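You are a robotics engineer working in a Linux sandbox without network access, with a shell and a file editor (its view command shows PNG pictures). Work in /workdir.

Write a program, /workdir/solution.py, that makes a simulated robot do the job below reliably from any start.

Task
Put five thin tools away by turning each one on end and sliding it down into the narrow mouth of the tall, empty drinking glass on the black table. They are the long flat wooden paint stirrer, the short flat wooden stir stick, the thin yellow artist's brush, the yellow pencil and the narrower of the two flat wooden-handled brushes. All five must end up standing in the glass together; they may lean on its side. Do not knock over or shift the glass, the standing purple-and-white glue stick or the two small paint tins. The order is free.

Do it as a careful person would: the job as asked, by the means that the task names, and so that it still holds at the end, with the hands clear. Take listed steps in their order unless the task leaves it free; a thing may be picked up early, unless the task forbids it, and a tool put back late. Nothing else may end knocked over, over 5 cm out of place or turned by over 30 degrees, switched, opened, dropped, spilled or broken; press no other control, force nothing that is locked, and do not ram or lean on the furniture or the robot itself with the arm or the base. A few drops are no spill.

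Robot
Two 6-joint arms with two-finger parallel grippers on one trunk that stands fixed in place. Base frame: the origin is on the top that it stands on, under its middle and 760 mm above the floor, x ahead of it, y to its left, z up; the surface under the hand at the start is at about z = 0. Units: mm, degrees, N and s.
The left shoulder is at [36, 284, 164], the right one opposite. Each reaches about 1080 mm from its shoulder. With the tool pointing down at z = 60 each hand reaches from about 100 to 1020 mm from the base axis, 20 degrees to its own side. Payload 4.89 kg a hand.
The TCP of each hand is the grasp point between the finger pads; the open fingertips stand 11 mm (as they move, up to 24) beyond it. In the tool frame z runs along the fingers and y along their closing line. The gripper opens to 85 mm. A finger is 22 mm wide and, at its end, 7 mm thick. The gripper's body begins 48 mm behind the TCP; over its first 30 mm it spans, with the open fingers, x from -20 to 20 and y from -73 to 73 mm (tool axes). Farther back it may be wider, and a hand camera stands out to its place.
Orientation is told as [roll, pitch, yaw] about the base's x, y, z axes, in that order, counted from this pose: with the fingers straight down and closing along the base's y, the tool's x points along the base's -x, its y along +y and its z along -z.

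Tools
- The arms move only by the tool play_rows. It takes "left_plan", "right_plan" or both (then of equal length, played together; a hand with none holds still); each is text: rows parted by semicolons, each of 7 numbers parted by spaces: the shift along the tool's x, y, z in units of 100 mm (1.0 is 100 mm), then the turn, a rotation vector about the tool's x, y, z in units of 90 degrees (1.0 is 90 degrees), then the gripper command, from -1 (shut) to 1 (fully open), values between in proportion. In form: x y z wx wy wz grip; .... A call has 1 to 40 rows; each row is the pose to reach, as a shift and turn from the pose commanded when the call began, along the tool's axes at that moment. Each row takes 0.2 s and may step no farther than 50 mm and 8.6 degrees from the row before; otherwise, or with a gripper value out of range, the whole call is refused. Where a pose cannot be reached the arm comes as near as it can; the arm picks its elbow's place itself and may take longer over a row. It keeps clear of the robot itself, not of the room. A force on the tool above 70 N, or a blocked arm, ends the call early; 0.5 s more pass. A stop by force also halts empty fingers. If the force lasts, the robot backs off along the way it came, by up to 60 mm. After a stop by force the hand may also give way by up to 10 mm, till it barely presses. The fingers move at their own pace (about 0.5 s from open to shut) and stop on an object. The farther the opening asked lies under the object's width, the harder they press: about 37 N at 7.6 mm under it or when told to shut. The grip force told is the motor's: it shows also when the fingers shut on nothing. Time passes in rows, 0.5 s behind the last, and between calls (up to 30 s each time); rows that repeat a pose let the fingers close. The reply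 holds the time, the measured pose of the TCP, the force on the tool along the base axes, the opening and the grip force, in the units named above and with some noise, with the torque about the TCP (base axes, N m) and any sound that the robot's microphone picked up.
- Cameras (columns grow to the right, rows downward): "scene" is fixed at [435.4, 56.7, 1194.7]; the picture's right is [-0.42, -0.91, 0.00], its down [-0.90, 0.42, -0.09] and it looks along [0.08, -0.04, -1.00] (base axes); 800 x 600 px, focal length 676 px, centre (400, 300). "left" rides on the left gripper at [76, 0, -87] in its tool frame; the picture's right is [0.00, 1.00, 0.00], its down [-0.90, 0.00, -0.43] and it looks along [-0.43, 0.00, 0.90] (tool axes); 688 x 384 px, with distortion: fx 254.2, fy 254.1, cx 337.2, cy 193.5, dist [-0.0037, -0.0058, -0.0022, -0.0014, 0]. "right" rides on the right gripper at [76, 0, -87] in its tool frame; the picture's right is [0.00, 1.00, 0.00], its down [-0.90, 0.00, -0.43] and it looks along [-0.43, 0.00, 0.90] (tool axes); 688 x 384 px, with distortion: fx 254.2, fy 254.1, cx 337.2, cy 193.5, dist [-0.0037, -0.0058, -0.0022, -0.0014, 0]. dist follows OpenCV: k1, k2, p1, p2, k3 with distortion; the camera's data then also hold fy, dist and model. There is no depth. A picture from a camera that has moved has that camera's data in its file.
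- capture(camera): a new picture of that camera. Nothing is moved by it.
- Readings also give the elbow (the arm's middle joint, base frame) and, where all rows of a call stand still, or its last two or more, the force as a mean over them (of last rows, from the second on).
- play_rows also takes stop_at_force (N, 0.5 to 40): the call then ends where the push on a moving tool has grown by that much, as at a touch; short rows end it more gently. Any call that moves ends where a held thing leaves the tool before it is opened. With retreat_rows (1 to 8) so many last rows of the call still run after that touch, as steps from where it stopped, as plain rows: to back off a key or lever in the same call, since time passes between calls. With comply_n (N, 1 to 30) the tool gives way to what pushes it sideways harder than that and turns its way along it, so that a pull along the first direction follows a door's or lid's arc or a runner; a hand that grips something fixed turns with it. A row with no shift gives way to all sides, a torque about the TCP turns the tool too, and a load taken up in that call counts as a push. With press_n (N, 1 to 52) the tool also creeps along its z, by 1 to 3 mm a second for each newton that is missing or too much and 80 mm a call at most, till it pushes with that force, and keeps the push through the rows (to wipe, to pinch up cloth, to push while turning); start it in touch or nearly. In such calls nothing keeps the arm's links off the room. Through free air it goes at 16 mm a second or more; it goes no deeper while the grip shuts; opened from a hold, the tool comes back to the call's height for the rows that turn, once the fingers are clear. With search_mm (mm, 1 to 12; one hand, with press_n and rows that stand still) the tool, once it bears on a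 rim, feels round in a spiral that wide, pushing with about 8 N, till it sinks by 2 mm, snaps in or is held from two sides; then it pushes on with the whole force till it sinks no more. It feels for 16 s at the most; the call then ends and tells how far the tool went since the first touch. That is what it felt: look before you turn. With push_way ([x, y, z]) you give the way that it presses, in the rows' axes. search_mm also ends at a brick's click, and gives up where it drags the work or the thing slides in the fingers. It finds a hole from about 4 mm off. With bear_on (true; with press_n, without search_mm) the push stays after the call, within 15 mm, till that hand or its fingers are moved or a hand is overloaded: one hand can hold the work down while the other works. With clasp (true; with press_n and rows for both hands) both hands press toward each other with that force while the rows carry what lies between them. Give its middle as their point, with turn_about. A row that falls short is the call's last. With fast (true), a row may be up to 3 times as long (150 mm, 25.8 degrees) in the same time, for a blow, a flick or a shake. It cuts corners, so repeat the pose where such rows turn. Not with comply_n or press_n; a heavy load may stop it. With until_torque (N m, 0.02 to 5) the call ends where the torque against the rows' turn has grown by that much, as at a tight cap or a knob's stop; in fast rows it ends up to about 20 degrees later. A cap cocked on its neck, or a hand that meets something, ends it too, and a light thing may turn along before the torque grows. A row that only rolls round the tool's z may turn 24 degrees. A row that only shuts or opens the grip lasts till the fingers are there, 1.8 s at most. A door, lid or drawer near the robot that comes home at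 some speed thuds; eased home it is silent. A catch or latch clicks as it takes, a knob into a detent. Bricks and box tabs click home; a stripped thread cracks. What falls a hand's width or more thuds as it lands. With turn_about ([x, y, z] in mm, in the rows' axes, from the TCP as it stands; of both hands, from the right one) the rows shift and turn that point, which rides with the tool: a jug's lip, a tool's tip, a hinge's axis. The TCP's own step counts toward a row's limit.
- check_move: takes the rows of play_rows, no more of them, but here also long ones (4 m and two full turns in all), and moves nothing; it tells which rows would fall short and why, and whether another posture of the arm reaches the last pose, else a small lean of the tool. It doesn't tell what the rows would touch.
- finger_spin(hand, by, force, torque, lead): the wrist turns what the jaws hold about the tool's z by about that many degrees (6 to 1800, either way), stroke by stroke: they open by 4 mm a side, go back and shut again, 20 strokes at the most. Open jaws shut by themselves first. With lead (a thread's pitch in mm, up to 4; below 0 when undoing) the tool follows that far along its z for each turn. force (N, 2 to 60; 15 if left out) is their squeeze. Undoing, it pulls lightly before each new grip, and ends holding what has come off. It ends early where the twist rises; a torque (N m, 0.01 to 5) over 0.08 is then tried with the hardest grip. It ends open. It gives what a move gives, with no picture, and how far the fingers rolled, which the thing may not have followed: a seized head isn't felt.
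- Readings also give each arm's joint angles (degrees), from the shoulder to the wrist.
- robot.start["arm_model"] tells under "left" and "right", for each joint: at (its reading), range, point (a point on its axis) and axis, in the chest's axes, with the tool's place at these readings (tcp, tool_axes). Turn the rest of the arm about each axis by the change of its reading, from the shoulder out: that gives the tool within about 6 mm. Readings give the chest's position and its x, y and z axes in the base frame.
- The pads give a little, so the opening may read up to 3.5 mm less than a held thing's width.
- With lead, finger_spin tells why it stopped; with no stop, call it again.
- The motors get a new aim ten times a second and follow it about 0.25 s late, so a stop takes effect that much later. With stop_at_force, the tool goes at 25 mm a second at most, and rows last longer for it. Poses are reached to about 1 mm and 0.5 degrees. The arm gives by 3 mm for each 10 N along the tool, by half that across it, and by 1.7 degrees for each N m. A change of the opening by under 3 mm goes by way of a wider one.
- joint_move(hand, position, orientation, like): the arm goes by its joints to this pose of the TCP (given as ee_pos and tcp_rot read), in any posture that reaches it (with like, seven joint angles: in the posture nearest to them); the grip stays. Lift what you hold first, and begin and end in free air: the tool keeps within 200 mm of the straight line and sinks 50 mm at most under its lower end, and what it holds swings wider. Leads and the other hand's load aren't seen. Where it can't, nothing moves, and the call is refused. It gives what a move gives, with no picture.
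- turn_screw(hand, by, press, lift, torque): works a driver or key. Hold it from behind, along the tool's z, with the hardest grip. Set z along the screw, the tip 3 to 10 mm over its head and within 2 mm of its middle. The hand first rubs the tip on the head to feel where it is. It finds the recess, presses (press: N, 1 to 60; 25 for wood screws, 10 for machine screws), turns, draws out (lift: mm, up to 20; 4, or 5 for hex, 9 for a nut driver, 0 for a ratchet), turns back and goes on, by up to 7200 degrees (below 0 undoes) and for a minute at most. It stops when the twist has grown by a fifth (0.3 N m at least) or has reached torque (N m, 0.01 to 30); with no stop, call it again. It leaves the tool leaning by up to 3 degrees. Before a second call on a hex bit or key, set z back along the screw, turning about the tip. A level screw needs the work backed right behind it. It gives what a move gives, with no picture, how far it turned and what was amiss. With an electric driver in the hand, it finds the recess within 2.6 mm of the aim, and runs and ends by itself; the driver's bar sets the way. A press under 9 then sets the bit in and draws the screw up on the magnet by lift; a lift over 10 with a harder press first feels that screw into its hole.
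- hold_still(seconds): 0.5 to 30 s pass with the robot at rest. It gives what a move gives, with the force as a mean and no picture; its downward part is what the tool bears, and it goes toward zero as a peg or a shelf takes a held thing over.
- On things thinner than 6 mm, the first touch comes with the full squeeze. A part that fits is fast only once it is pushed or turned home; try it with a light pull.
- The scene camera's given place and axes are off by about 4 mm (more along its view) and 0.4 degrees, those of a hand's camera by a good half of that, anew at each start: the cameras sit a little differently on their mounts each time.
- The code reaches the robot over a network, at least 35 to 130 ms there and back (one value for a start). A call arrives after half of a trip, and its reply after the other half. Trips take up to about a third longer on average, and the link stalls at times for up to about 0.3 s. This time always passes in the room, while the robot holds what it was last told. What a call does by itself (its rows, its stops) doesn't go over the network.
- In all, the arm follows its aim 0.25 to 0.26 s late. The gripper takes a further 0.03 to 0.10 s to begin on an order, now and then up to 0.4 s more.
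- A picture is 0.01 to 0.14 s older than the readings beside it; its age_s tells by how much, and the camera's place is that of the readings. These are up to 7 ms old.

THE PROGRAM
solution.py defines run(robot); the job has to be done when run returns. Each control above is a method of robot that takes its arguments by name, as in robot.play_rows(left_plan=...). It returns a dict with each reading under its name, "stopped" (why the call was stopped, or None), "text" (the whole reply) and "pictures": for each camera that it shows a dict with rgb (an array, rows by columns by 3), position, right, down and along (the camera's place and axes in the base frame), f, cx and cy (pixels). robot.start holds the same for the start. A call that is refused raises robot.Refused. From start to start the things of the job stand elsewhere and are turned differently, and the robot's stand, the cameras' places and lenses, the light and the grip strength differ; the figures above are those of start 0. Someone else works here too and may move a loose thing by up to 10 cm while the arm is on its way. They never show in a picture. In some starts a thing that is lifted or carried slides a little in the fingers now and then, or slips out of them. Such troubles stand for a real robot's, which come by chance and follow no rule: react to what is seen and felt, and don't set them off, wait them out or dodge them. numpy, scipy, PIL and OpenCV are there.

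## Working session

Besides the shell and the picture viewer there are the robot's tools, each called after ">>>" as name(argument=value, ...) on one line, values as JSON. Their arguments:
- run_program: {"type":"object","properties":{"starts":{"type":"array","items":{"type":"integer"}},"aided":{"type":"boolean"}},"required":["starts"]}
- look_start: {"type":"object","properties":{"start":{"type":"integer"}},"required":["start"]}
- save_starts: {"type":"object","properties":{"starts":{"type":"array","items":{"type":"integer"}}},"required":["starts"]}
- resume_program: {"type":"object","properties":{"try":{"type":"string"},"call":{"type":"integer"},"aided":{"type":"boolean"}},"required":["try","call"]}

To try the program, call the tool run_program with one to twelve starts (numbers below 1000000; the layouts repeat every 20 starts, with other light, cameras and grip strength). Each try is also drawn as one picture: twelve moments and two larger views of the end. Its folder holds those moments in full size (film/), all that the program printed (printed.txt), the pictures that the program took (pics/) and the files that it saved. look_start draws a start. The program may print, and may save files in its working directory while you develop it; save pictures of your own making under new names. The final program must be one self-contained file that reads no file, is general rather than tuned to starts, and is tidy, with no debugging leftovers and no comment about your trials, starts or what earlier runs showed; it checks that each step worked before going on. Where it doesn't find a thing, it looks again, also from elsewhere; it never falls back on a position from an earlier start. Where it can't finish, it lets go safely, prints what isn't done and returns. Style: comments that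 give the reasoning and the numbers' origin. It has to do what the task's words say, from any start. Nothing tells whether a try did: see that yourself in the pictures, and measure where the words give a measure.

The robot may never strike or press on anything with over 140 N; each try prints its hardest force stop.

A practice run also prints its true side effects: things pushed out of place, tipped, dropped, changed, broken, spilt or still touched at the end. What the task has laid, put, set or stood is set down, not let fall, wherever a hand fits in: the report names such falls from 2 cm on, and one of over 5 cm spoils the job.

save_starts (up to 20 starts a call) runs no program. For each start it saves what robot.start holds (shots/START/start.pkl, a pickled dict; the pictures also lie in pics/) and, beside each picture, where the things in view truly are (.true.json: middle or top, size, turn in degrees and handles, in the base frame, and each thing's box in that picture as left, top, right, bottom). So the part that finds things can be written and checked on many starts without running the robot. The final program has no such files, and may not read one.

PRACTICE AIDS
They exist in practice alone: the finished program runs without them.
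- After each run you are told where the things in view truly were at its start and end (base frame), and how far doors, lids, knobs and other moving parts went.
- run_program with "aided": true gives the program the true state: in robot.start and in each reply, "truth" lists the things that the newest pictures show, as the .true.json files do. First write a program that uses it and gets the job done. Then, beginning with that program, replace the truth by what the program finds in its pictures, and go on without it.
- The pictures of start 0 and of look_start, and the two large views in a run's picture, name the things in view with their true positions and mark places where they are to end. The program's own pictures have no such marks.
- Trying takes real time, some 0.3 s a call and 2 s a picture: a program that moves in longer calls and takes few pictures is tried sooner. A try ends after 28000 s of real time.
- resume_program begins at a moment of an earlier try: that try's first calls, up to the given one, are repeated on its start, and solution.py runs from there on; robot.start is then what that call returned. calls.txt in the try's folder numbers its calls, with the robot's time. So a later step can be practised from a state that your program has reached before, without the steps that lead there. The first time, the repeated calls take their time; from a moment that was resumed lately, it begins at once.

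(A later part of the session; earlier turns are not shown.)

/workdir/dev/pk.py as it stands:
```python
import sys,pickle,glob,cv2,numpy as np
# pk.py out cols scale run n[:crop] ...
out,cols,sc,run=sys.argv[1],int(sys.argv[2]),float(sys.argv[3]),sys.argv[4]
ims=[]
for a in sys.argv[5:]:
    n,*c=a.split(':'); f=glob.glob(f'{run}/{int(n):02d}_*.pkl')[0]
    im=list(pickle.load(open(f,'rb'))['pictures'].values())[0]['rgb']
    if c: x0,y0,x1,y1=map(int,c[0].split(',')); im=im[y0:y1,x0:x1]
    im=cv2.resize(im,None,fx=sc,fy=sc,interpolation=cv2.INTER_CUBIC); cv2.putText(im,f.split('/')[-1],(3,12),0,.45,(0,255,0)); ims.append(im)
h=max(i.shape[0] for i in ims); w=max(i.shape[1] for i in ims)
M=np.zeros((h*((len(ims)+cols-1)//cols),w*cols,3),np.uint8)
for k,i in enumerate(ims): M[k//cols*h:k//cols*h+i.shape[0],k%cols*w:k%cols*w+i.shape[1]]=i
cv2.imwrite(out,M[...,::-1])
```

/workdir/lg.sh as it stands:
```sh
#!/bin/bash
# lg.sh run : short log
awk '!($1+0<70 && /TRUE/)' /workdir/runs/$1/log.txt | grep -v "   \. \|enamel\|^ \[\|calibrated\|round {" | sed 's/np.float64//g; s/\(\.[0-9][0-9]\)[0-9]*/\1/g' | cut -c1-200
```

```bash
cd /workdir; cat src/e_plan.py
```

```text
# ---------------------------------------------------------------- keeping clear, and planning

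def cylinder_balls(xy, radius, height, lowest=0.0):
    """The side and top of an upright cylinder as balls (rows of x, y, z and radius)."""
    size = min(radius, 8.0)
    rings = [(radius - size, z, 12) for z in np.arange(height - 2 * size, lowest, -12)] \
        + [(r, height - size, 14) for r in np.arange(radius - 2 * size, 0, -14)] + [(radius - size, height - size, 5)]
    return np.array([(xy[0] + r * np.cos(a), xy[1] + r * np.sin(a), z, size) for r, z, pitch in rings
                     for a in np.linspace(0, 2 * np.pi, int(2 * np.pi * r / pitch) + 1, endpoint=False)])


def hand_boxes(opening):
    """The hand as boxes in the tool frame, mirrored in y: (x, y, z) of the low and high corner.
    The first two are a finger's thin end and its holder; the others are 3 mm too large."""
    half, tip = opening / 2, fingertip(opening)
    return np.array([[(-11, half, tip - 10), (11, half + 7, tip)],
                     [(-11, half, tip - 38), (11, half + 15, tip - 10)],
                     [(-23, 0, -38), (23, half + 40, tip - 38)],                # the fingers' links
                     [(-23, 0, -80), (23, 66 + half / 4, -38)],
                     [(-45, 0, -150), (45, 48, -68)],                           # the body
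                     [(40, 0, -130), (106, 28, -72)]], float)                   # the camera


def arm_balls(pose, corners):
    """The forearm and the wrist's three housings: 45 mm in radius, and 62 at the joints."""
    flange = pose[0] - 160 * pose[1][:, 2]
    ends = np.vstack([corners, flange])
    links = [np.linspace(a, b, n) for a, b, n in zip(ends, ends[1:], (9, 3, 3, 3))]
    return np.vstack([np.c_[np.vstack(links), np.full(18, 45)], np.c_[corners, np.full(4, 62)]])


class Room:
    """What is known to be where. `lying` and `inside` (the glass) map names to (tool, lie)."""

    def __init__(self, arms):
        self.arms = arms
        self.round = {kind: [] for kind in ROUND}
        self.glass = None
        self.lying, self.inside = {}, {}

    def obstacles(self, arm, but=None):
        """Everything that an arm must keep clear of, as balls: but for one tool, by its name."""
        parts = [cylinder_balls(xy, ROUND[kind][0] + 2, ROUND[kind][1] + 1)
                 for kind in ("stand", "cup", "tin", "glue") for xy in self.round[kind]]
        # The jar, tub and bottles on the stand reach 132 mm from its middle and are up to 192 mm high.
        parts += [cylinder_balls(xy, 132, 195, 68) for xy in self.round["stand"]]
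        if self.glass is not None:
            parts.append(cylinder_balls(self.glass, 32, GLASS_HEIGHT))
        parts += [tool.balls(lie) for name, (tool, lie) in {**self.lying, **self.inside}.items() if name != but]
        for other in self.arms:
            if other is not arm:
                hand = np.array([(0, -40, -5, 32), (0, 40, -5, 32), (0, -35, -55, 45), (0, 35, -55, 45),
                                 (0, 0, -110, 50), (75, 0, -100, 42)], float)
                parts += [arm_balls(other.pose, other.chain.forward(other.joints)[1]),
                          np.c_[other.pose[0] + hand[:, :3] @ other.pose[1].T, hand[:, 3]]]
                if other.held:
                    parts.append(other.held[0].balls(other.held[1].out_of(other.pose)))
        return np.vstack(parts)


def gaps(arm, joints, opening, obstacles, pose=None):
    """How far the fingers' ends, and how far the rest of the arm, are from the nearest obstacle.
    Flat things are not mapped (canvas, rag, beads: up to 25 mm), so the hand's body stays above
    that, and the arm above the 45 mm of a cup that may have been overlooked."""
    model_pose, corners = arm.chain.forward(joints)
    place, axes = pose or model_pose
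    boxes, links = hand_boxes(opening), arm_balls(model_pose, corners)
    near = obstacles[np.abs(obstacles[:, :3] - place).max(1) < 260]
    local = (near[:, None, :3] - place) @ axes
    local[..., 1] = np.abs(local[..., 1])
    apart = np.linalg.norm(np.maximum(np.maximum(boxes[:, 0] - local, local - boxes[:, 1]), 0), axis=2) - near[:, 3:]
    apart = apart.min(0, initial=999)
    down = axes[2] * [1, 0, 1]
    lowest = place[2] + np.minimum(boxes[:, 0] * down, boxes[:, 1] * down).sum(1) - boxes[:, 1, 1] * abs(axes[2, 1])
    return apart[:2].min(), min(apart[2:].min(), lowest[2:].min() - 12, lowest[4:].min() - 25,
                                ball_gap(links, obstacles), np.min(links[:, 2] - links[:, 3]) - 45)


def pose_gaps(arm, pose, opening, obstacles):
    """As gaps(), for a pose; far below zero if the arm does not reach it."""
    joints = arm.chain.inverse(pose)
    return (-99, -99) if joints is None else gaps(arm, joints, opening, obstacles, pose)


def plan_route(room, arm, goal):
    """Sets of joint angles that lead to a pose with 20 mm to spare, or with as much as its two ends
    have. The least detour upward from either end is taken."""
    obstacles, opening = room.obstacles(arm), max(arm.opening, arm.asked)

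    def gap(joints):
        pose = arm.chain.forward(joints)[0]
        least = min(*gaps(arm, joints, opening, obstacles), pose[0][2] - 25)
        if arm.held:
            balls = arm.held[0].balls(arm.held[1].out_of(pose))[::5]
            least = min(least, ball_gap(balls, obstacles), balls[:, 2].min() - 10)
        return least

    def is_clear(a, b, wanted):
        count = int(np.abs(a - b).max() / np.radians(2)) + 2
        return all(gap(joints) > wanted for joints in np.linspace(a, b, count))

    end = arm.chain.inverse(goal)
    if end is not None:
        rises = (0, 50, 110, 190, 290)
        for first, last in sorted(((a, b) for a in rises for b in rises), key=sum):
            up = arm.chain.inverse(shifted(arm.pose, first * UP)) if first else arm.joints
            over = arm.chain.inverse(shifted(goal, last * UP))
            if up is not None and over is not None and is_clear(up, over, 20) \
                    and is_clear(arm.joints, up, min(20, gap(arm.joints)) - 3) \
                    and is_clear(over, end, min(20, gap(end)) - 3):
                return [up] * bool(first) + [over] + [end] * bool(last)
    raise Setback(f"the {arm.side} arm has no clear way")


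def looking_pose(room, arm, target, away, yaw, lift=0.0, roll=0.0):
    """A pose whose camera has a point well above the fingers in its picture (18 degrees off their
    direction), from `away` mm or as much farther, or turned as little, as it takes to keep clear."""
    obstacles = room.obstacles(arm)
    for swerve, share in ((0, 1), (0, 0.5), (40, 1), (-40, 1), (90, 0.5), (-90, 0.5), (180, 0.5)):
        axes = turn(heading(yaw + swerve) * np.radians(roll * share)) @ hand_axes(yaw + swerve, lift * share)
        for more in (0, 40, 80, 140):
            pose = target - axes @ (arm.mount.place + (away + more) * np.array([-0.31, 0, 0.95])), axes
            if min(pose_gaps(arm, pose, 85, obstacles)) > 25:
                return pose
    raise Setback(f"the {arm.side} camera has no place to look from")


# With a tool standing on the glass's floor, the fingers are 3 mm above the rim at this station.
RIM_STATION = GLASS_HEIGHT - GLASS_FLOOR + 3
# A tool that cannot be held that high is let go at most this far above the floor.
MOST_DROP = 17.0


class Grasp:
    """The fingers close across a tool's width and meet its axis at `slant` degrees, the hand
    leaning toward its upper end and the camera toward its foot. The fingertips' deeper corner
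    lies `depth` mm under the axis at `station`; `play` is the gap at either side before closing."""

    def __init__(self, tool, lie, slant, station, depth, play):
        self.tool, self.lie, self.slant, self.station, self.play = tool, lie, slant, station, play
        # The fingertips stay half a mm above the table.
        height = (lie.at(station)[2] - 0.5) / lie.normal[2]
        self.depth, self.on_table = min(depth, height), height < depth
        sine, cosine = np.sin(np.radians(slant)), np.cos(np.radians(slant))
        # The other corner of the 22 mm wide fingertip is the lowest point once the tool is upright.
        self.drop = max(0.0, RIM_STATION - (station - 22 * sine))
        # The stations that the pads cover, where a flat tool's whole edge counts.
        under = self.depth + tool.flat * tool.thickness / 2
        first = station - min(under * sine / max(cosine, 1e-6), 22 / sine - under * cosine / sine)
        last = station + under * cosine / sine
        self.cover = min(last, tool.solid[1]) - max(first, tool.solid[0])
        self.width = 2 * tool.half_width(np.linspace(first, last, 9)).max()
        self.opening = self.width + 2 * play
        x, z = cosine * lie.normal - sine * lie.axis, -sine * lie.normal - cosine * lie.axis
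        corner = lie.at(station) - self.depth * lie.normal
        self.pose = corner + 11 * x - fingertip(self.width) * z, np.column_stack([x, np.cross(z, x), z])

    def at(self, lie):
        """The same grasp for a slightly different lie."""
        return Grasp(self.tool, lie, self.slant, self.station, self.depth + self.on_table, self.play)

    def above(self, height):
        return shifted(self.pose, height * self.lie.normal)


def plan_grasp(room, arm, tool, lie, for_glass):
    """The best grasp, or None. For the glass it takes an upper end, at a slant that has the hand
    pointing 14 to 35 degrees down at the mouth, since a level hand would bring the wrist near the
    table. Otherwise it is a grasp near the middle, to carry the tool to where there is room."""
    options = []
    for way_up, its_lie in ((tool, lie), (tool.upended, lie.upended(tool.length))):
        if for_glass:
            top = way_up.solid[1]
            slants, stations = (55, 62, 69, 76), top + np.array([10, 6, 2, -2, -6, -12]) * way_up.may_stand
        else:
            slants, stations = (90, 75, 60), np.arange(way_up.solid[0] + 22, way_up.solid[1], 6)
        for slant, station, depth, play in product(slants, stations, (3.5, 6, 10), (6, 4, 2.7, 2, 1.4)):
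            grasp = Grasp(way_up, its_lie, slant, station, depth, play)
            # The costs count like mm of missing clearance.
            cost = 0.3 * max(0, 13 - grasp.cover) + 0.3 * (6 - play) + 0.2 * max(0, 6 - grasp.depth)
            if for_glass:
                cost += 0.4 * grasp.drop + 0.03 * abs(slant - 62) + 0.02 * abs(station - top)
            else:
                cost += 0.02 * (90 - slant) + 0.03 * abs(station - 11 - tool.length / 2) + 2 * (way_up is not tool)
            if grasp.cover > 4 and (not for_glass or way_up.may_stand and grasp.drop <= MOST_DROP):
                options.append((cost, grasp))
    obstacles = room.obstacles(arm, but=tool.name)
    best_cost, best = np.inf, None
    for cost, grasp in sorted(options, key=lambda option: option[0]):
        for height in (0, 15, 40):
            if cost >= best_cost:
                break
            fingers, rest = pose_gaps(arm, grasp.above(height), grasp.opening, obstacles)
            # A finger needs a gap 2.5 mm wider than itself, and 4.5 where another grasp is left to try.
            tight = fingers < 1 or fingers + grasp.play < (4.5 if for_glass else 2.5) or rest < 0
            cost += np.inf if tight else max(0, 4 - fingers) + 0.05 * max(0, 25 - rest)
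        if cost < best_cost:
            best_cost, best = cost, grasp
    return best


def carrying_pose(in_hand, lie):
    """The hand's pose that brings a held tool to a lie."""
    axes = np.column_stack([lie.axis, lie.across, lie.normal]) @ np.vstack([in_hand.axis, in_hand.across, in_hand.normal])
    return lie.foot - axes @ in_hand.foot, axes


def plan_lay_down(room, arm, clutter):
    """A lie for the held tool on plain table or cloth, near by, where it can be taken for the glass."""
    (tool, in_hand), (grid, marks) = arm.held, clutter
    now = in_hand.out_of(arm.pose)
    middles = np.c_[grid.xy[::6, ::6].reshape(-1, 2), np.full(grid.xy[::6, ::6].size // 2, tool.thickness / 2)]
    options = []
    for swerve in range(-180, 180, 20):
        axis = heading(bearing(now.axis) + swerve)
        # 15 mm beyond either end and 30 mm to either side, for the fingers.
        patch = np.array([s * axis + t * np.cross(UP, axis) for t in (-30, -10, 10, 30)
                          for s in np.linspace(-1, 1, 15) * (tool.length / 2 + 15)])
        cells = ((middles[:, None] + patch)[..., :2] - grid.low) / grid.cell
        worst = ndimage.map_coordinates(marks, np.moveaxis(cells, -1, 0), order=0, cval=1).max(1)
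        costs = np.linalg.norm(middles - now.at(tool.length / 2), axis=1) + abs(swerve) + 1500 * np.maximum(worst, 0.12)
        options += [(costs[i], Lie(middles[i] - axis * tool.length / 2, axis)) for i in np.flatnonzero(worst < 0.35)]
    obstacles = room.obstacles(arm)
    for _, lie in sorted(options, key=lambda option: option[0]):
        if ball_gap(tool.balls(lie)[::5], obstacles) > 35 \
                and pose_gaps(arm, carrying_pose(in_hand, lie), arm.opening + 12, obstacles)[1] > 5 \
                and plan_grasp(room, arm, tool, lie, for_glass=True):
            return lie
    raise Setback("there is no free place to lay it down")


# The hand comes at the glass on this heading: from its own side, and away from the stand.
APPROACH = -30.0
# The order of the work, and where each tool's axis is to meet the glass's floor and the level of
# its rim, in mm (ahead, to the left) of its middle as the hand sees it. Each leans toward its own
# part of the wall and leaves the near side free for the next; short before long, so that no tool
# already standing is in the fingers' way.
SLOTS = {STICK: ((13, 0), (22, 0)), NARROW_BRUSH: ((4, 0), (14, 0)), ARTIST_BRUSH: ((-4, -13), (1, -21)),
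         PENCIL: ((-4, 14), (1, 21)), PADDLE: ((-12, 0), (-17, 0))}


def plan_way_in(room, arm, slot, blocked, rng):
    """The lie on the glass's floor that the held tool can reach by sliding along its own axis, as
    near its slot as the others allow, and away from lies that proved `blocked`. Also tells how
    far above that lie the fingers have to stop."""
    tool, in_hand = arm.held
    count = 3000
    spread = rng.uniform(0, 1, (count, 1, 1)) ** 2
    spread[0] = 0
    aside = spread * rng.normal(0, 14, (count, 2, 2))
    swerve = np.round(spread[:, 0, 0] * rng.normal(0, 3, count)).clip(-5, 5) * 15
    to_base = turn(UP * np.radians(APPROACH))[:2, :2]
    ends = np.dstack([room.glass + (np.array(slot) + aside) @ to_base.T,
                      np.tile([GLASS_FLOOR, GLASS_HEIGHT], (count, 1))])
    lies = Lie(ends[:, 0], ends[:, 1] - ends[:, 0], heading(APPROACH + swerve + 90).T)

    def half_width(stations):
        """Of the room that it sweeps: all that is lower on the tool passes each station."""
        return np.interp(stations, tool.outline[:, 0], np.maximum.accumulate(tool.outline[:, 1]))

    # The wall must not be touched at all: 0.5 N at the rim would begin to tip the glass.
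    stations = np.array([1, 14, 70, GLASS_HEIGHT - GLASS_FLOOR])
    half = half_width(stations)
    radius = np.minimum(half, tool.thickness / 2)
    wall = np.interp(stations, [0, stations[-1]], [GLASS_WELL, GLASS_MOUTH]) - radius
    to_wall = np.min([wall - np.linalg.norm((lies.at(stations) + side * (half - radius)[:, None]
                                             * lies.across[:, None])[..., :2] - room.glass, axis=2)
                      for side in (-1, 1)], axis=(0, 2))
    to_others = np.full(count, 9.0)
    for other, lie in room.inside.values():
        balls = other.balls(lie)[::2]
        along, across, normal = [way @ balls[:, :3].T - np.sum(way * lies.foot, 1, keepdims=True)
                                 for way in (lies.axis, lies.across, lies.normal)]
        half = half_width(along)
        radius = np.minimum(half, tool.thickness / 2)
        apart = np.hypot(np.maximum(np.abs(across) - half + radius, 0), normal) - radius - balls[:, 3]
        to_others = np.minimum(to_others, apart.min(1))
    costs = 0.1 * np.linalg.norm(aside, axis=2).sum(1) + 0.02 * np.abs(swerve) \
        + 1.5 * np.maximum(0, 3 - to_wall) + np.maximum(0, 2.5 - to_others) + np.where(to_wall < 1.5, np.inf, 0)
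    for lie in blocked:
        costs += 0.5 * np.maximum(0, 14 - np.linalg.norm(lie.at([0, stations[-1]]) - ends, axis=2).sum(1))

    obstacles = room.obstacles(arm)
    best_cost, best = np.inf, None
    for i in np.argsort(costs)[:300]:
        if costs[i] >= best_cost:
            break
        lie = lies.pick(i)
        pose = carrying_pose(in_hand, lie)
        tips = pose[0] + np.array([(x, 0, fingertip(arm.opening)) for x in (-11, 11)]) @ pose[1].T
        drop = max(0.0, GLASS_HEIGHT + 3 - tips[:, 2].min())
        fingers, rest = np.min([pose_gaps(arm, shifted(pose, (drop + rise) * lie.axis), arm.opening + 7, obstacles)
                                for rise in (0, 20, 150)], axis=0)
        cost = costs[i] + 0.7 * max(0, 2 - fingers) + 0.3 * max(0, 5 - rest)
        if rest > -3 and drop < MOST_DROP + 2 and cost < best_cost:
            best_cost, best = cost, (lie, drop)
    if best is None:
        raise Setback("it cannot be brought into the glass as it is held")
    LOG('way in', round(best_cost, 1), 'ab', (best[0].at([0, 136])[:, :2] - room.glass) @ to_base, 'drop', round(best[1], 1), 'az', round(bearing(-best[0].normal)))  #D
    return best
```

```bash
cd /workdir; cat src/f_job.py
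```

```text
# ---------------------------------------------------------------- the job

# Where each camera looks over the table from, as (eye, yaw, lift). Together they see all that the
# left arm reaches from several sides, and the fingers stay above everything on the table.
SURVEY = {"right": [((250, -200, 380), 0, 0), ((420, -330, 400), 90, 0), ((680, -250, 400), 70, 10),
                    ((400, -50, 380), -80, -10), ((330, -130, 330), 10, -25)],
          "left": [((400, 330, 400), 0, 0), ((650, 330, 400), 10, 0), ((800, 330, 380), -90, 0),
                   ((720, 80, 380), -10, 10), ((620, 160, 400), -90, -10), ((560, 0, 400), 70, 0),
                   ((420, 80, 400), 0, 0), ((300, -80, 380), -30, -10)]}
PARKED = {"left": np.array([330.0, 470.0, 400.0]), "right": np.array([330.0, -470.0, 400.0])}

# A tool's true lie scores 0.4 to 0.7; what merely resembles it scores up to 0.27.
FOUND = 0.32


class Job:
    """The left hand takes the tools. The right one lends its camera, to see from the side how a
    tool sits in the fingers and how it stands in the glass."""

    def __init__(self, robot):
        self.robot = robot
        self.hand, self.watcher = Arm(robot, "left"), Arm(robot, "right")
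        self.room = Room([self.hand, self.watcher])
        self.rng = np.random.default_rng(0)
        self.views, self.clutter, self.surveys = [], None, 0

    # ------------------------------------------------------------ moving and looking

    def travel(self, arm, goal):
        arm.swing(plan_route(self.room, arm, goal), goal)

    def park(self, arm):
        if np.linalg.norm(arm.pose[0] - PARKED[arm.side]) > 20:
            self.travel(arm, (PARKED[arm.side], HAND_DOWN))

    def look_at(self, arm, target, away, yaw, lift=0.0, roll=0.0):
        if not arm.held:
            arm.asked = 85.0
        self.travel(arm, looking_pose(self.room, arm, target, away, yaw, lift, roll))
        return arm.look()

    def survey(self):
        """Looks the whole table over, from other places each time, and finds all there is on it."""
        room, views = self.room, []
        aside = heading(120.0 * self.surveys) * 50 * (self.surveys > 0)
        self.surveys += 1
        for arm, other in ((self.watcher, self.hand), (self.hand, self.watcher)):
            self.park(other)
            arm.asked = 85.0
            for eye, yaw, lift in SURVEY[arm.side]:
                pose = arm.eye_pose(eye + aside, yaw, lift)
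                for rise in (0, 80):
                    if min(pose_gaps(arm, shifted(pose, rise * UP), 85, room.obstacles(arm))) > 25:
                        self.travel(arm, shifted(pose, rise * UP))
                        views.append(arm.look())
                        break
        self.views = views
        matched = calibrate(views, [self.hand.mount, self.watcher.mount])
        LOG('calibrated', matched, self.hand.mount.error, self.watcher.mount.error)  #D
        self.clutter = clutter_map(views)
        room.round = find_round_things(views)
        LOG('round', room.round)  #D
        if room.glass is None:
            self.find_glass(room.round["glass"])
        votes = Votes(views)
        for tool in SLOTS:
            room.lying.pop(tool.name, None)
        for tool in SLOTS:
            if tool.name not in room.inside:
                self.spot(tool, views, votes)

    def spot(self, tool, views, votes):
        """Notes where a tool lies, if the views show it anywhere that no other tool is."""
        for score, lie in search_tool(views, votes, tool, self.rng):
            points = np.c_[lie.at(np.linspace(0, tool.length, 9)), np.zeros(9)]
            taken = any(np.median([ball_gap(point[None], other.balls(its_lie)) for point in points]) < 4
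                        for other, its_lie in {**self.room.lying, **self.room.inside}.values())
            LOG('spot', tool.name, round(score, 2), taken, DESC(tool, lie))  #D
            if score > FOUND and not taken:
                self.room.lying[tool.name] = tool, rested(tool, lie)
                wide = wide_brush_beside(views, lie, self.rng) if tool is NARROW_BRUSH else None
                if wide:
                    self.room.lying[WIDE_BRUSH.name] = WIDE_BRUSH, wide
                return

    def search(self, tool, near):
        """For a tool that is not where it was: first round that place, then over the whole table."""
        self.room.lying.pop(tool.name, None)
        self.park(self.watcher)
        target = np.r_[near[:2], 20]
        views = [self.look_at(self.hand, target, 330, yaw, lift, roll)
                 for yaw, lift, roll in ((0, 12, 0), (0, -15, 25), (0, -15, -25), (-80, -5, 0))]
        self.spot(tool, views, Votes(views))
        for _ in range(2):
            if tool.name not in self.room.lying:
                self.survey()
        if tool.name not in self.room.lying:
            raise Setback("it is nowhere to be seen")

    def find_glass(self, places):
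        """Checks the places that may be the glass from close by."""
        for xy in places[:3]:
            self.room.glass = xy
            views = [self.look_at(self.hand, np.r_[xy, GLASS_HEIGHT], 190, yaw, lift, roll)
                     for yaw, lift, roll in ((0, 5, 0), (0, -18, 25), (0, -18, -25))]
            xy, scores = fit_glass(views, xy, self.rng)
            LOG('glass', xy, scores)  #D
            if scores.mean() > 0.2:
                self.room.glass = xy
                return
        self.room.glass = None

    # ------------------------------------------------------------ taking a tool

    def examine(self, tool):
        """Two close views from either side of where a tool was last seen. Tells them, once they
        show it, and brings its lie and those of its neighbours up to date."""
        room = self.room
        for _ in range(4):
            if tool.name not in room.lying:
                self.search(tool, self.hand.pose[0])
            lie = room.lying[tool.name][1]
            # Facing as it will for the grasp spares the wrist a half turn.
            grasp = plan_grasp(room, self.hand, tool, lie, for_glass=True)
            middle, yaw = lie.at(tool.length / 2), bearing((grasp.lie if grasp else lie).axis)
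            views = [self.look_at(self.hand, middle, 120 + 0.55 * tool.length, yaw, -12, roll) for roll in (-27, 27)]
            neighbours = [other for other, its_lie in room.lying.values()
                          if other is not tool and ball_gap(other.balls(its_lie), tool.balls(lie)) < 30]
            if neighbours:      # a finger has only 2 or 3 mm to spare between them
                calibrate(self.views + views, [self.hand.mount, self.watcher.mount])
                LOG('calibrated', self.hand.mount.error, self.watcher.mount.error)  #D
            for each in [tool] + neighbours:
                seen, score = fit_lie(views, each, room.lying[each.name][1], [3, 2, 3, 2, 3, 0], self.rng)
                LOG('close', each.name, round(score, 2), DESC(each, seen))  #D
                if score > FOUND:
                    room.lying[each.name] = each, rested(each, seen)
                elif each is tool:
                    self.search(tool, middle)
                    break
            else:
                return views
        raise Setback("it does not stay where it was seen")

    def choose_grasp(self, tool, lie):
        """A grasp, and whether it serves for the glass."""
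        for for_glass in (True, False):
            grasp = plan_grasp(self.room, self.hand, tool, lie, for_glass)
            if grasp:
                return grasp, for_glass
        raise Setback("the fingers find no room to take it")

    def take(self, tool):
        """Picks a tool up. Tells whether it is held in a way that serves for the glass."""
        hand, room = self.hand, self.room
        self.park(self.watcher)
        for _ in range(3):
            views = self.examine(tool)
            grasp, for_glass = self.choose_grasp(tool, room.lying[tool.name][1])
            LOG('grasp', for_glass, grasp.tool is tool, grasp.slant, grasp.station, round(grasp.depth, 1), grasp.play, 'cover', round(grasp.cover, 1), 'drop', round(grasp.drop, 1), pose_gaps(hand, grasp.pose, grasp.opening, room.obstacles(hand, but=tool.name)))  #D
            hand.asked = grasp.opening
            self.travel(hand, grasp.above(40))
            hand.line(grasp.above(22))
            # A last look, since things get moved while the arm is on its way.
            view = hand.look()
            lie, score = fit_lie([view], grasp.tool, grasp.lie, [4, 1.5, 0, 1.5, 0, 0], self.rng)
            ends = [0, tool.length]
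            LOG('last look', round(score, 2), round(lie_score([view], grasp.tool, grasp.lie), 2), (lie.at(ends) - grasp.lie.at(ends)).ravel())  #D
            if score > 0.8 * FOUND and np.linalg.norm(lie.at(ends) - grasp.lie.at(ends), axis=1).max() < 5:
                break
            hand.line(grasp.above(60))
        else:
            raise Setback("it does not stay where it was seen")
        lie = fit_lie(views + [view], grasp.tool, grasp.lie, [1.5, 0.7, 1.5, 0.7, 1.5, 0], self.rng)[0]
        LOG('final lie', DESC(grasp.tool, lie))  #D
        grasp = grasp.at(rested(grasp.tool, lie))

        hand.line(grasp.above(grasp.depth + 8))
        hand.settle(grasp.above(grasp.depth + 8))
        # Where the tool lies on the table, the fingertips find the table by touch.
        touched = hand.feel(grasp.above(-2.5 * grasp.on_table), force=2.5, step=1.0)
        early = (hand.pose[0] - grasp.pose[0]) @ grasp.lie.normal
        LOG('down', touched, (hand.pose[0] - grasp.pose[0]) @ np.column_stack([grasp.lie.axis, grasp.lie.across, grasp.lie.normal]), hand.force)  #D
        if early > 2.5:
            hand.line(grasp.above(40))
            raise Setback("the fingers met something on the way down")
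        if touched:
            hand.line(shifted(hand.pose, 0.5 * grasp.lie.normal))
        hand.grip(0)
        LOG('shut', hand.opening, grasp.width, hand.force)  #D
        if abs(hand.opening - grasp.width) > 3.5:
            hand.grip(grasp.opening)
            hand.line(grasp.above(40))
            raise Setback("the fingers did not close on it")
        in_hand = grasp.lie.into(hand.pose)
        # Closing has brought it midway between the fingers.
        axis = in_hand.axis * [1, 0, 1]
        hand.held = grasp.tool, Lie(in_hand.foot * [1, 0, 1], axis, np.array([0, np.sign(in_hand.across[1]), 0]))
        del room.lying[tool.name]
        lifted = shifted(hand.pose, 25 * grasp.lie.normal)
        hand.line(lifted, shifted(lifted, 25 * UP))
        self.check_hold()
        return for_glass

    def check_hold(self):
        """Empty fingers shut to 0; the thinnest tool is 2 mm thick."""
        if self.hand.held and self.hand.opening < 1:
            raise Setback("it slipped out of the fingers")

    def lay_down(self):
        """Lays the held tool flat on a free place."""
        hand = self.hand
        tool, in_hand = hand.held
        self.park(self.watcher)
        lie = plan_lay_down(self.room, hand, self.clutter)
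        LOG('lay down', DESC(tool, lie))  #D
        pose = carrying_pose(in_hand, lie)
        self.travel(hand, shifted(pose, 45 * UP))
        hand.line(shifted(pose, 14 * UP))
        self.check_hold()
        touched = hand.feel(shifted(pose, -3 * UP), force=2.5, step=1.5)
        LOG('laid', touched, hand.pose[0] - pose[0], hand.force)  #D
        if touched:
            hand.line(shifted(hand.pose, 1.0 * UP))
        self.let_go(12)
        self.room.lying[tool.name] = (tool, lie) if tool in SLOTS else (tool.upended, lie.upended(tool.length))
        hand.line(shifted(hand.pose, 50 * UP))

    def let_go(self, wider):
        self.hand.held = None
        self.hand.grip(self.hand.opening + wider)

    # ------------------------------------------------------------ the glass

    def watch(self):
        """The right camera's view of the glass and of what hangs over it, square to the hand."""
        return self.look_at(self.watcher, np.r_[self.room.glass, 130], 350, APPROACH + 90, 28)

    def measure_hold(self):
        """Finds how the tool sits in the fingers, where it may have slid or swung."""
        hand = self.hand
        views = [self.watch(), hand.look()]
        self.check_hold()
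        tool, in_hand = hand.held
        expected = in_hand.out_of(hand.pose)
        for spread in ([3, 1.5, 4, 0.7, 1.5, 0], [10, 2, 15, 1, 4, 0], [20, 3, 40, 1, 10, 0]):
            lie, score = fit_lie(views, tool, expected, spread, self.rng)
            LOG('in hand', round(score, 2), [round(lie_score([v], tool, lie), 2) for v in views], ((lie.at([0, tool.length]) - expected.at([0, tool.length])) @ np.column_stack([expected.axis, expected.across, expected.normal])).ravel(), DESC(tool, lie))  #D
            if score > FOUND:
                break
        else:
            raise Setback("it is not seen in the fingers")
        hand.held = tool, lie.into(hand.pose)
        xy, scores = fit_glass(views[:1], self.room.glass, self.rng)
        LOG('glass seen', xy - self.room.glass, scores)  #D

    def stand_in_glass(self, slot):
        """Turns the held tool on end over the glass, slides it down to the floor and lets go."""
        hand, room = self.hand, self.room
        blocked = []
        # The foot comes in from above all that stands in the glass.
        rise = max([GLASS_HEIGHT] + [lie.at(tool.length)[2] for tool, lie in room.inside.values()]) - GLASS_FLOOR
        lie, drop = plan_way_in(room, hand, slot, blocked, self.rng)
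        self.travel(hand, shifted(carrying_pose(hand.held[1], lie), (rise + 25) * lie.axis))
        for _ in range(4):
            self.measure_hold()
            tool, in_hand = hand.held
            lie, drop = plan_way_in(room, hand, slot, blocked, self.rng)
            pose = carrying_pose(in_hand, lie)
            entry = shifted(pose, (rise + 12) * lie.axis)
            hand.line(entry)
            hand.settle(entry)
            # Long rows for most of the way, short ones for a gentle touch of the floor.
            touched = hand.feel(shifted(pose, (drop + 10) * lie.axis), force=2.0, step=7) \
                or hand.feel(shifted(pose, (drop or -2) * lie.axis), force=2.0, step=1.2)
            self.check_hold()
            reached = in_hand.out_of(hand.pose)
            LOG('inserted', touched, reached.foot - lie.foot, hand.force, DESC(tool, reached))  #D
            if reached.foot[2] < GLASS_FLOOR + MOST_DROP + 2:
                break
            blocked.append(lie)
            hand.line(shifted(hand.pose, (rise + 25 + GLASS_FLOOR - reached.foot[2]) * lie.axis))
        else:
            raise Setback("its way into the glass is blocked")
        self.let_go(7)
        room.inside[tool.name] = tool, Lie(np.r_[reached.foot[:2], GLASS_FLOOR], reached.axis, reached.across)
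        hand.line(shifted(hand.pose, -55 * hand.pose[1][:, 2]))

    def look_into_glass(self):
        """Finds how the tools stand in the glass."""
        room = self.room
        mouth = np.r_[room.glass, 110]
        views = [self.look_at(self.hand, mouth, 250, APPROACH, 22), self.watch(),
                 self.look_at(self.hand, mouth, 250, APPROACH, -5, -35)]
        xy, scores = fit_glass(views, room.glass, self.rng)
        LOG('glass after', xy - room.glass, scores)  #D
        for name, (tool, lie) in room.inside.items():
            seen, score = fit_lie(views, tool, lie, [1, 3, 3, 6, 6, 10 * tool.flat], self.rng)
            LOG('standing', name, round(score, 2), round(lie_score(views, tool, lie), 2), DESC(tool, seen))  #D
            if score > 0.2:
                room.inside[name] = tool, seen

    # ------------------------------------------------------------ all of it

    def put_away(self, tool):
        if not self.take(tool):
            self.lay_down()
            if not self.take(tool):
                raise Setback("it cannot be held by its end")
        self.stand_in_glass(SLOTS[tool])
        self.look_into_glass()

    def recover(self):
        """After a setback: nothing stays in the hand."""
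        hand = self.hand
        if hand.held and hand.opening >= 1:
            self.lay_down()
        hand.held = None

    def do(self):
        for _ in range(3):
            if self.room.glass is None:
                self.survey()
        if self.room.glass is None:
            raise Setback("the glass is nowhere to be seen")
        for tool in list(SLOTS) * 2:
            for _ in range(3):
                if tool.name not in self.room.inside:
                    try:
                        LOG('=====', tool.name)  #D
                        self.put_away(tool)
                    except (Setback, self.robot.Refused) as setback:
                        print(f"{tool.name}: {setback}")
                        LOG('SETBACK', setback)  #D
                        self.recover()


def run(robot):
    job = Job(robot)
    try:
        job.do()
        for arm in job.room.arms:
            job.park(arm)
    except (Setback, robot.Refused) as setback:
        print(f"stopped: {setback}")
    left = [tool.name for tool in SLOTS if tool.name not in job.room.inside]
    print("not in the glass: " + ", ".join(left) if left else "all five tools stand in the glass")
```

```bash
cd /workdir; sed -i 's/{int(n):02d}_/{int(n):03d}_/' dev/pk.py; ls runs; ls runs/005_start1 | tr '\n' ' ' | cut -c1-2500; python3 dev/pk.py pics/a.png 2 1.3 runs/005_start1 105 106; ./lg.sh 005_start0 | head -120
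```

```text
002_start0
003_start0
004_start1
004_start3
004_start5
004_start8
005_start0
005_start1
003_survey.pkl 005_survey.pkl 007_survey.pkl 009_survey.pkl 011_survey.pkl 014_survey.pkl 016_survey.pkl 018_survey.pkl 020_survey.pkl 022_survey.pkl 024_survey.pkl 026_survey.pkl 028_survey.pkl 030_find_glass.pkl 032_find_glass.pkl 034_find_glass.pkl 036_examine.pkl 038_examine.pkl 041_take.pkl 050_measure_hold.pkl 051_measure_hold.pkl 059_look_into_glass.pkl 061_look_into_glass.pkl 063_look_into_glass.pkl 066_examine.pkl 068_examine.pkl 072_take.pkl 089_examine.pkl 091_examine.pkl 094_take.pkl 105_measure_hold.pkl 106_measure_hold.pkl 115_examine.pkl 117_examine.pkl 120_take.pkl 131_measure_hold.pkl 132_measure_hold.pkl 141_examine.pkl 143_examine.pkl 146_take.pkl 157_measure_hold.pkl 158_measure_hold.pkl 167_examine.pkl 169_examine.pkl 172_take.pkl 183_measure_hold.pkl 184_measure_hold.pkl 193_look_into_glass.pkl 195_look_into_glass.pkl 197_look_into_glass.pkl 200_examine.pkl 202_examine.pkl 205_take.pkl 217_measure_hold.pkl 218_measure_hold.pkl 226_look_into_glass.pkl 228_look_into_glass.pkl 230_look_into_glass.pkl 233_examine.pkl 235_examine.pkl 238_take.pkl 249_measure_hold.pkl 250_measure_hold.pkl 260_look_into_glass.pkl 262_look_into_glass.pkl 264_look_into_glass.pkl 267_examine.pkl 269_examine.pkl 272_take.pkl 284_measure_hold.pkl 285_measure_hold.pkl 294_examine.pkl 296_examine.pkl 299_take.pkl 311_measure_hold.pkl 312_measure_hold.pkl 321_examine.pkl 323_examine.pkl 326_take.pkl 338_measure_hold.pkl 339_measure_hold.pkl calls.txt film film.png log.txt pics printed.txt solution.py 
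  79.9 glass [578.62 121.01] [0.37 0.28 0.34]
  79.9 spot stir stick 0.69 False mid [830.   50.1  72.7] yaw -90.2 tilt 0.5  || true [830.0, 50.0, 73.0] -90.0 0
  79.9 spot narrow brush 0.45 False mid [ 381.8 -187.9   48.5] yaw -5.6 tilt 25.5  || true [382.0, -188.0, 46.0] -6.0 26
  79.9 wide 0.44 mid [ 386.1 -232.5   44.9] yaw -9.9 tilt 23.0 [-0.03  0.9   0.43]
  79.9 spot artist's brush 0.56 False mid [ 375.  -163.7   42.2] yaw 0.5 tilt 28.4  || true [375.0, -164.0, 42.0] 0.0 26
  79.9 spot pencil 0.61 False mid [683.2 106.5   3.7] yaw 48.5 tilt 0.6  || true [683.0, 106.0, 4.0] 48.0 0
  79.9 spot paint stirrer 0.62 False mid [500.  230.1  73.8] yaw 90.1 tilt 0.2  || true [500.0, 230.0, 74.0] -90.0 0
  79.9 ===== stir stick
 106.8 close stir stick 0.69 mid [830.2  50.   72.6] yaw -89.9 tilt 0.1  || true [830.0, 50.0, 73.0] -90.0 0
 106.8 grasp True False 62 154.0 10 6 cover 9.1 drop 4.4 ((24.38), (51.80))
 111.3 last look 0.3 0.3 [-0.21 -0.01  0.    0.23 -0.01  0.  ]
 111.3 final lie mid [830.1  50.   72.6] yaw 90.1 tilt -0.2  || true [830.0, 50.0, 73.0] -90.0 0
 120.0 down False [-0.55  0.35  0.44] [ 0.4  0.5 -1. ]
 121.5 shut 18.1 18.0 [0.5 0.  0.1]
 122.7       TRUE wooden stir stick [830.0, 51.0, 124.0] -90.0 0 [123.0, 125.0]
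 122.7 way in 0.0 ab [[13.   -0.  ]
 130.4       TRUE wooden stir stick [604.0, 106.0, 248.0] 155.0 86 [173.0, 323.0]
 136.5 in hand 0.43 [0.32, 0.58] [-0.86 -0.73  0.81 -0.86 -0.27  0.56] mid [603.5 105.4 247.3] yaw -26.2 tilt 86.3  || true [604.0, 106.0, 248.0] 155.0 86
 136.5 glass seen [ 0.38 -4.55] [0.16]
 136.5 way in 0.0 ab [[13.   -0.  ]
 138.0       TRUE wooden stir stick [603.0, 108.0, 237.0] 154.0 86 [162.0, 312.0]
 148.2       TRUE wooden stir stick [595.0, 113.0, 104.0] 147.0 86 [29.0, 179.0]
 150.6       TRUE wooden stir stick [596.0, 111.0, 94.0] 154.0 86 [19.0, 169.0]
 150.6 inserted False [ 0.67 -1.3   4.62] [ 0.4  0.  -0.1] mid [595.1 110.9  93.4] yaw -26.7 tilt 86.1  || true [596.0, 111.0, 94.0] 154.0 86
 152.0       TRUE wooden stir stick [598.0, 110.0, 89.0] 154.0 85 [14.0, 164.0]
 160.1 glass after [0.61 0.48] [0.21 0.14 0.43]
 160.1 standing stir stick 0.58 0.39 mid [597.6 110.   88.6] yaw -30.8 tilt 84.2  || true [598.0, 110.0, 89.0] 154.0 85
 160.1 ===== narrow brush
 174.7 close narrow brush 0.44 mid [ 382.  -188.    47.3] yaw -5.7 tilt 24.9  || true [382.0, -188.0, 46.0] -6.0 26
 174.7 close wide brush 0.39 mid [ 386.6 -232.5   45.6] yaw -9.6 tilt 22.9
 174.7 close artist's brush 0.54 mid [ 375.2 -163.9   41.8] yaw 0.3 tilt 27.9  || true [375.0, -164.0, 42.0] 0.0 26
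 174.7 grasp False True 90 98 3.5 2 cover 22.0 drop 63.0 ((1.29), (28.43))
 184.4 last look 0.35 0.32 [ 3.08 -0.54  1.47  3.06 -0.76  1.48]
 184.4 final lie mid [ 381.9 -188.2   48. ] yaw -5.6 tilt 25.1  || true [382.0, -188.0, 46.0] -6.0 26
 193.1       TRUE yellow artist brush [375.0, -162.0, 42.0] -1.0 26 [-1.0, 86.0]
 193.1 down False [-0.24  0.04 -0.37] [-0.2 -0.5  0.6]
 194.6 shut 18.1 16.32 [-0.6 -1.1 -0.2]
 195.8       TRUE narrow chip brush [370.0, -184.0, 94.0] -6.0 26 [46.0, 141.0]
 195.8 lay down mid [346.  -12.    2.8] yaw 74.2 tilt 0.0  || true [370.0, -184.0, 94.0] -6.0 26
 202.3       TRUE narrow chip brush [347.0, -14.0, 46.0] 74.0 9 [37.0, 54.0]
 203.6       TRUE narrow chip brush [346.0, -13.0, 16.0] 74.0 9 [7.0, 24.0]
 206.0       TRUE narrow chip brush [346.0, -13.0, 7.0] 74.0 9 [-2.0, 15.0]
 206.0 laid True [0.68 0.11 4.83] [0.  0.5 1.3]
 208.4       TRUE narrow chip brush [346.0, -13.0, 5.0] 74.0 1 [0.0, 10.0]
 209.7       TRUE yellow artist brush [373.0, -162.0, 42.0] -1.0 26 [-1.0, 85.0]
 215.5 close narrow brush 0.41 mid [347.2 -10.9   4.7] yaw 74.4 tilt 0.1  || true [346.0, -13.0, 5.0] 74.0 1
 215.5 grasp True True 76 161 2.3 6 cover 18.1 drop 0.0 ((110.24), (23.79))
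 219.0 last look 0.4 0.38 [-0.55  1.39  0.    1.23  0.88 -0.  ]
 219.0 final lie mid [347.  -11.2   4.9] yaw 74.0 tilt -0.1  || true [346.0, -13.0, 5.0] 74.0 1
 228.4 down True [-0.29 -1.05 -1.15] [0.1 0.3 0.5]
 231.1 shut 32.0 31.0 [0.1 0.2 3.7]
 232.3       TRUE narrow chip brush [347.0, -13.0, 54.0] 74.0 1 [49.0, 59.0]
 232.3 way in 0.0 ab [[ 4.    0.  ]
 240.1       TRUE narrow chip brush [596.0, 111.0, 283.0] -25.0 86 [186.0, 381.0]
 246.2 in hand 0.32 [0.3, 0.34] [ 0.57 -0.66  3.08  0.56  0.04  0.79] mid [596.3 110.9 285.3] yaw -24.3 tilt 85.3  || true [596.0, 111.0, 283.0] -25.0 86
 246.2 in hand 0.31 [0.33, 0.29] [-1.43 -0.44  1.05 -1.43 -0.7   1.98] mid [596.4 110.5 283.3] yaw -27.2 tilt 86.3  || true [596.0, 111.0, 283.0] -25.0 86
 246.2 in hand 0.34 [0.33, 0.35] [ 1.88 -1.01  2.65  1.87  0.8   1.04] mid [596.5 111.  286.6] yaw -19.9 tilt 85.5  || true [596.0, 111.0, 283.0] -25.0 86
 246.2 glass seen [ 0.51 -3.94] [0.18]
 246.2 way in 0.4 ab [[ 4.    0.  ]
 249.4       TRUE narrow chip brush [600.0, 110.0, 268.0] -39.0 87 [171.0, 366.0]
 250.4       TRUE narrow chip brush [598.0, 109.0, 268.0] -39.0 87 [171.0, 365.0]
 260.1       TRUE narrow chip brush [590.0, 115.0, 118.0] -39.0 87 [21.0, 215.0]
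 262.5       TRUE narrow chip brush [588.0, 116.0, 111.0] -39.0 87 [14.0, 208.0]
 262.5 inserted True [0.14 0.6  3.63] [ 0.2 -0.6  0.3] mid [588.5 116.  114.4] yaw -30.2 tilt 85.7  || true [588.0, 116.0, 111.0] -39.0 87
 264.0       TRUE narrow chip brush [593.0, 113.0, 111.0] -32.0 83 [14.0, 208.0]
 273.2 glass after [0.47 0.22] [0.26 0.12 0.42]
 273.2 standing stir stick 0.25 0.22 mid [597.2 109.8  85.8] yaw -69.4 tilt 84.1  || true [598.0, 110.0, 89.0] 154.0 85
 273.2 standing narrow brush 0.44 0.26 mid [593.5 112.8 110.1] yaw -35.4 tilt 82.8  || true [593.0, 113.0, 111.0] -32.0 83
 273.2 ===== artist's brush
 290.1 close artist's brush 0.53 mid [ 372.6 -161.9   40.5] yaw -0.8 tilt 26.9  || true [373.0, -162.0, 42.0] -1.0 26
 290.1 grasp True True 76 170 3.5 6 cover 12.0 drop 0.0 ((3.45), (16.14))
 294.7 last look 0.55 0.49 [ 1.24 -0.03  0.63  1.24  0.4   0.63]
 294.7 final lie mid [ 373.  -161.7   41. ] yaw -0.6 tilt 27.2  || true [373.0, -162.0, 42.0] -1.0 26
 296.1       TRUE wide chip brush [384.0, -233.0, 43.0] -10.0 29 [-6.0, 91.0]
 299.1       TRUE yellow artist brush [370.0, -162.0, 41.0] -1.0 25 [-1.0, 83.0]
 299.1 down False [ 1.81 -0.34  0.59] [0.  0.3 0.4]
 300.9 shut 9.2 8.22 [ 1.   0.3 -1.1]
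 302.2       TRUE yellow artist brush [357.0, -161.0, 87.0] -1.0 25 [46.0, 129.0]
 302.2 way in 0.0 ab [[ -4.   -13.  ]
 308.2       TRUE yellow artist brush [568.0, 91.0, 317.0] -71.0 86 [227.0, 407.0]
 314.0 in hand 0.55 [0.58, 0.51] [-3.81  0.61  4.36 -3.89 -1.12 -0.91] mid [567.4  90.1 317.2] yaw -74.8 tilt 84.7  || true [568.0, 91.0, 317.0] -71.0 86
 314.0 glass seen [ 2.19 -3.7 ] [0.17]
 314.0 way in 0.0 ab [[ -4.   -13.  ]
 315.6       TRUE yellow artist brush [570.0, 91.0, 307.0] -81.0 87 [217.0, 397.0]
 328.2       TRUE yellow artist brush [569.0, 106.0, 112.0] -80.0 87 [23.0, 202.0]
 330.9       TRUE yellow artist brush [569.0, 105.0, 104.0] -77.0 87 [14.0, 194.0]
 330.9 inserted True [-0.   -0.59  0.36] [-0.7 -0.8  0.1] mid [569.1 104.8 104.1] yaw -86.4 tilt 85.9  || true [569.0, 105.0, 104.0] -77.0 87
 332.4       TRUE yellow artist brush [578.0, 102.0, 103.0] -45.0 81 [14.0, 192.0]
 341.9 glass after [0.43 0.33] [0.24 0.11 0.39]
 341.9 standing stir stick 0.26 0.21 mid [590.  103.9  88. ] yaw -118.3 tilt 77.7  || true [598.0, 110.0, 89.0] 154.0 85
 341.9 standing narrow brush 0.37 0.36 mid [593.5 112.5 111.2] yaw -34.7 tilt 83.7  || true [593.0, 113.0, 111.0] -32.0 83
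 341.9 standing artist's brush 0.56 0.18 mid [577.3 101.9 101.9] yaw -45.3 tilt 81.2  || true [578.0, 102.0, 103.0] -45.0 81
 341.9 ===== pencil
 356.6 close pencil 0.53 mid [682.3 105.6   5.5] yaw 47.9 tilt 2.4  || true [683.0, 106.0, 4.0] 48.0 0
 356.6 grasp True True 76 162 3.4 6 cover 11.6 drop 0.0 ((84.07), (22.46))
 359.8 last look 0.51 0.3 [ 3.28  1.46 -0.    2.51  2.15 -0.  ]
 359.8 final lie mid [683.  105.2   5. ] yaw 48.3 tilt 2.7  || true [683.0, 106.0, 4.0] 48.0 0
 364.8 down True [ 0.33 -0.16 -0.45] [0.7 0.6 0.5]
 367.3 shut 7.2 7.8 [-0.4  0.2  0.9]
 368.5       TRUE pencil [684.0, 105.0, 55.0] 48.0 1 [51.0, 59.0]
 368.5 way in 0.0 ab [[-4.   14.  ]
 376.4       TRUE pencil [598.0, 142.0, 317.0] 25.0 87 [231.0, 403.0]
 382.4 in hand 0.5 [0.54, 0.37] [-0.28 -1.91  0.33 -0.28 -0.99 -0.73] mid [598.1 141.3 316.1] yaw 22.3 tilt 85.8  || true [598.0, 142.0, 317.0] 25.0 87
 382.4 glass seen [ 1.98 -3.93] [0.17]
 382.4 way in 0.0 ab [[-4.   14.  ]
 384.0       TRUE pencil [599.0, 145.0, 307.0] 27.0 88 [220.0, 393.0]
 385.1       TRUE pencil [600.0, 143.0, 305.0] 27.0 88 [219.0, 392.0]
 386.1       TRUE pencil [599.0, 143.0, 307.0] 31.0 88 [220.0, 393.0]
 396.6       TRUE pencil [587.0, 137.0, 111.0] 28.0 88 [25.0, 197.0]
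 399.5       TRUE pencil [588.0, 138.0, 100.0] 29.0 88 [14.0, 186.0]
 399.5 inserted False [ 1.07  1.   -0.81] [-0.6 -0.7 -0.8] mid [588.  138.2  99. ] yaw 23.2 tilt 86.6  || true [588.0, 138.0, 100.0] 29.0 88
 400.9       TRUE pencil [595.0, 133.0, 100.0] -13.0 82 [14.0, 185.0]
 410.4 glass after [1.09 0.83] [0.16 0.08 0.39]
 410.4 standing stir stick 0.27 0.24 mid [591.  107.2  96.1] yaw -125.0 tilt 76.5  || true [598.0, 110.0, 89.0] 154.0 85
 410.4 standing narrow brush 0.35 0.32 mid [590.5 114.4 112.4] yaw -30.2 tilt 82.8  || true [593.0, 113.0, 111.0] -32.0 83
 410.4 standing artist's brush 0.54 0.54 mid [577.5 101.9 101.8] yaw -45.5 tilt 81.4  || true [578.0, 102.0, 103.0] -45.0 81
 410.4 standing pencil 0.5 0.16 mid [594.4 133.2  94.4] yaw -16.6 tilt 81.0  || true [595.0, 133.0, 100.0] -13.0 82
 410.4 ===== paint stirrer
 427.2 close paint stirrer 0.64 mid [500.2 230.2  74.2] yaw 90.1 tilt 0.0  || true [500.0, 230.0, 74.0] -90.0 0
 427.2 grasp True True 62 242 6 6 cover 13.0 drop 0.0 ((36.86), (50.85))
```

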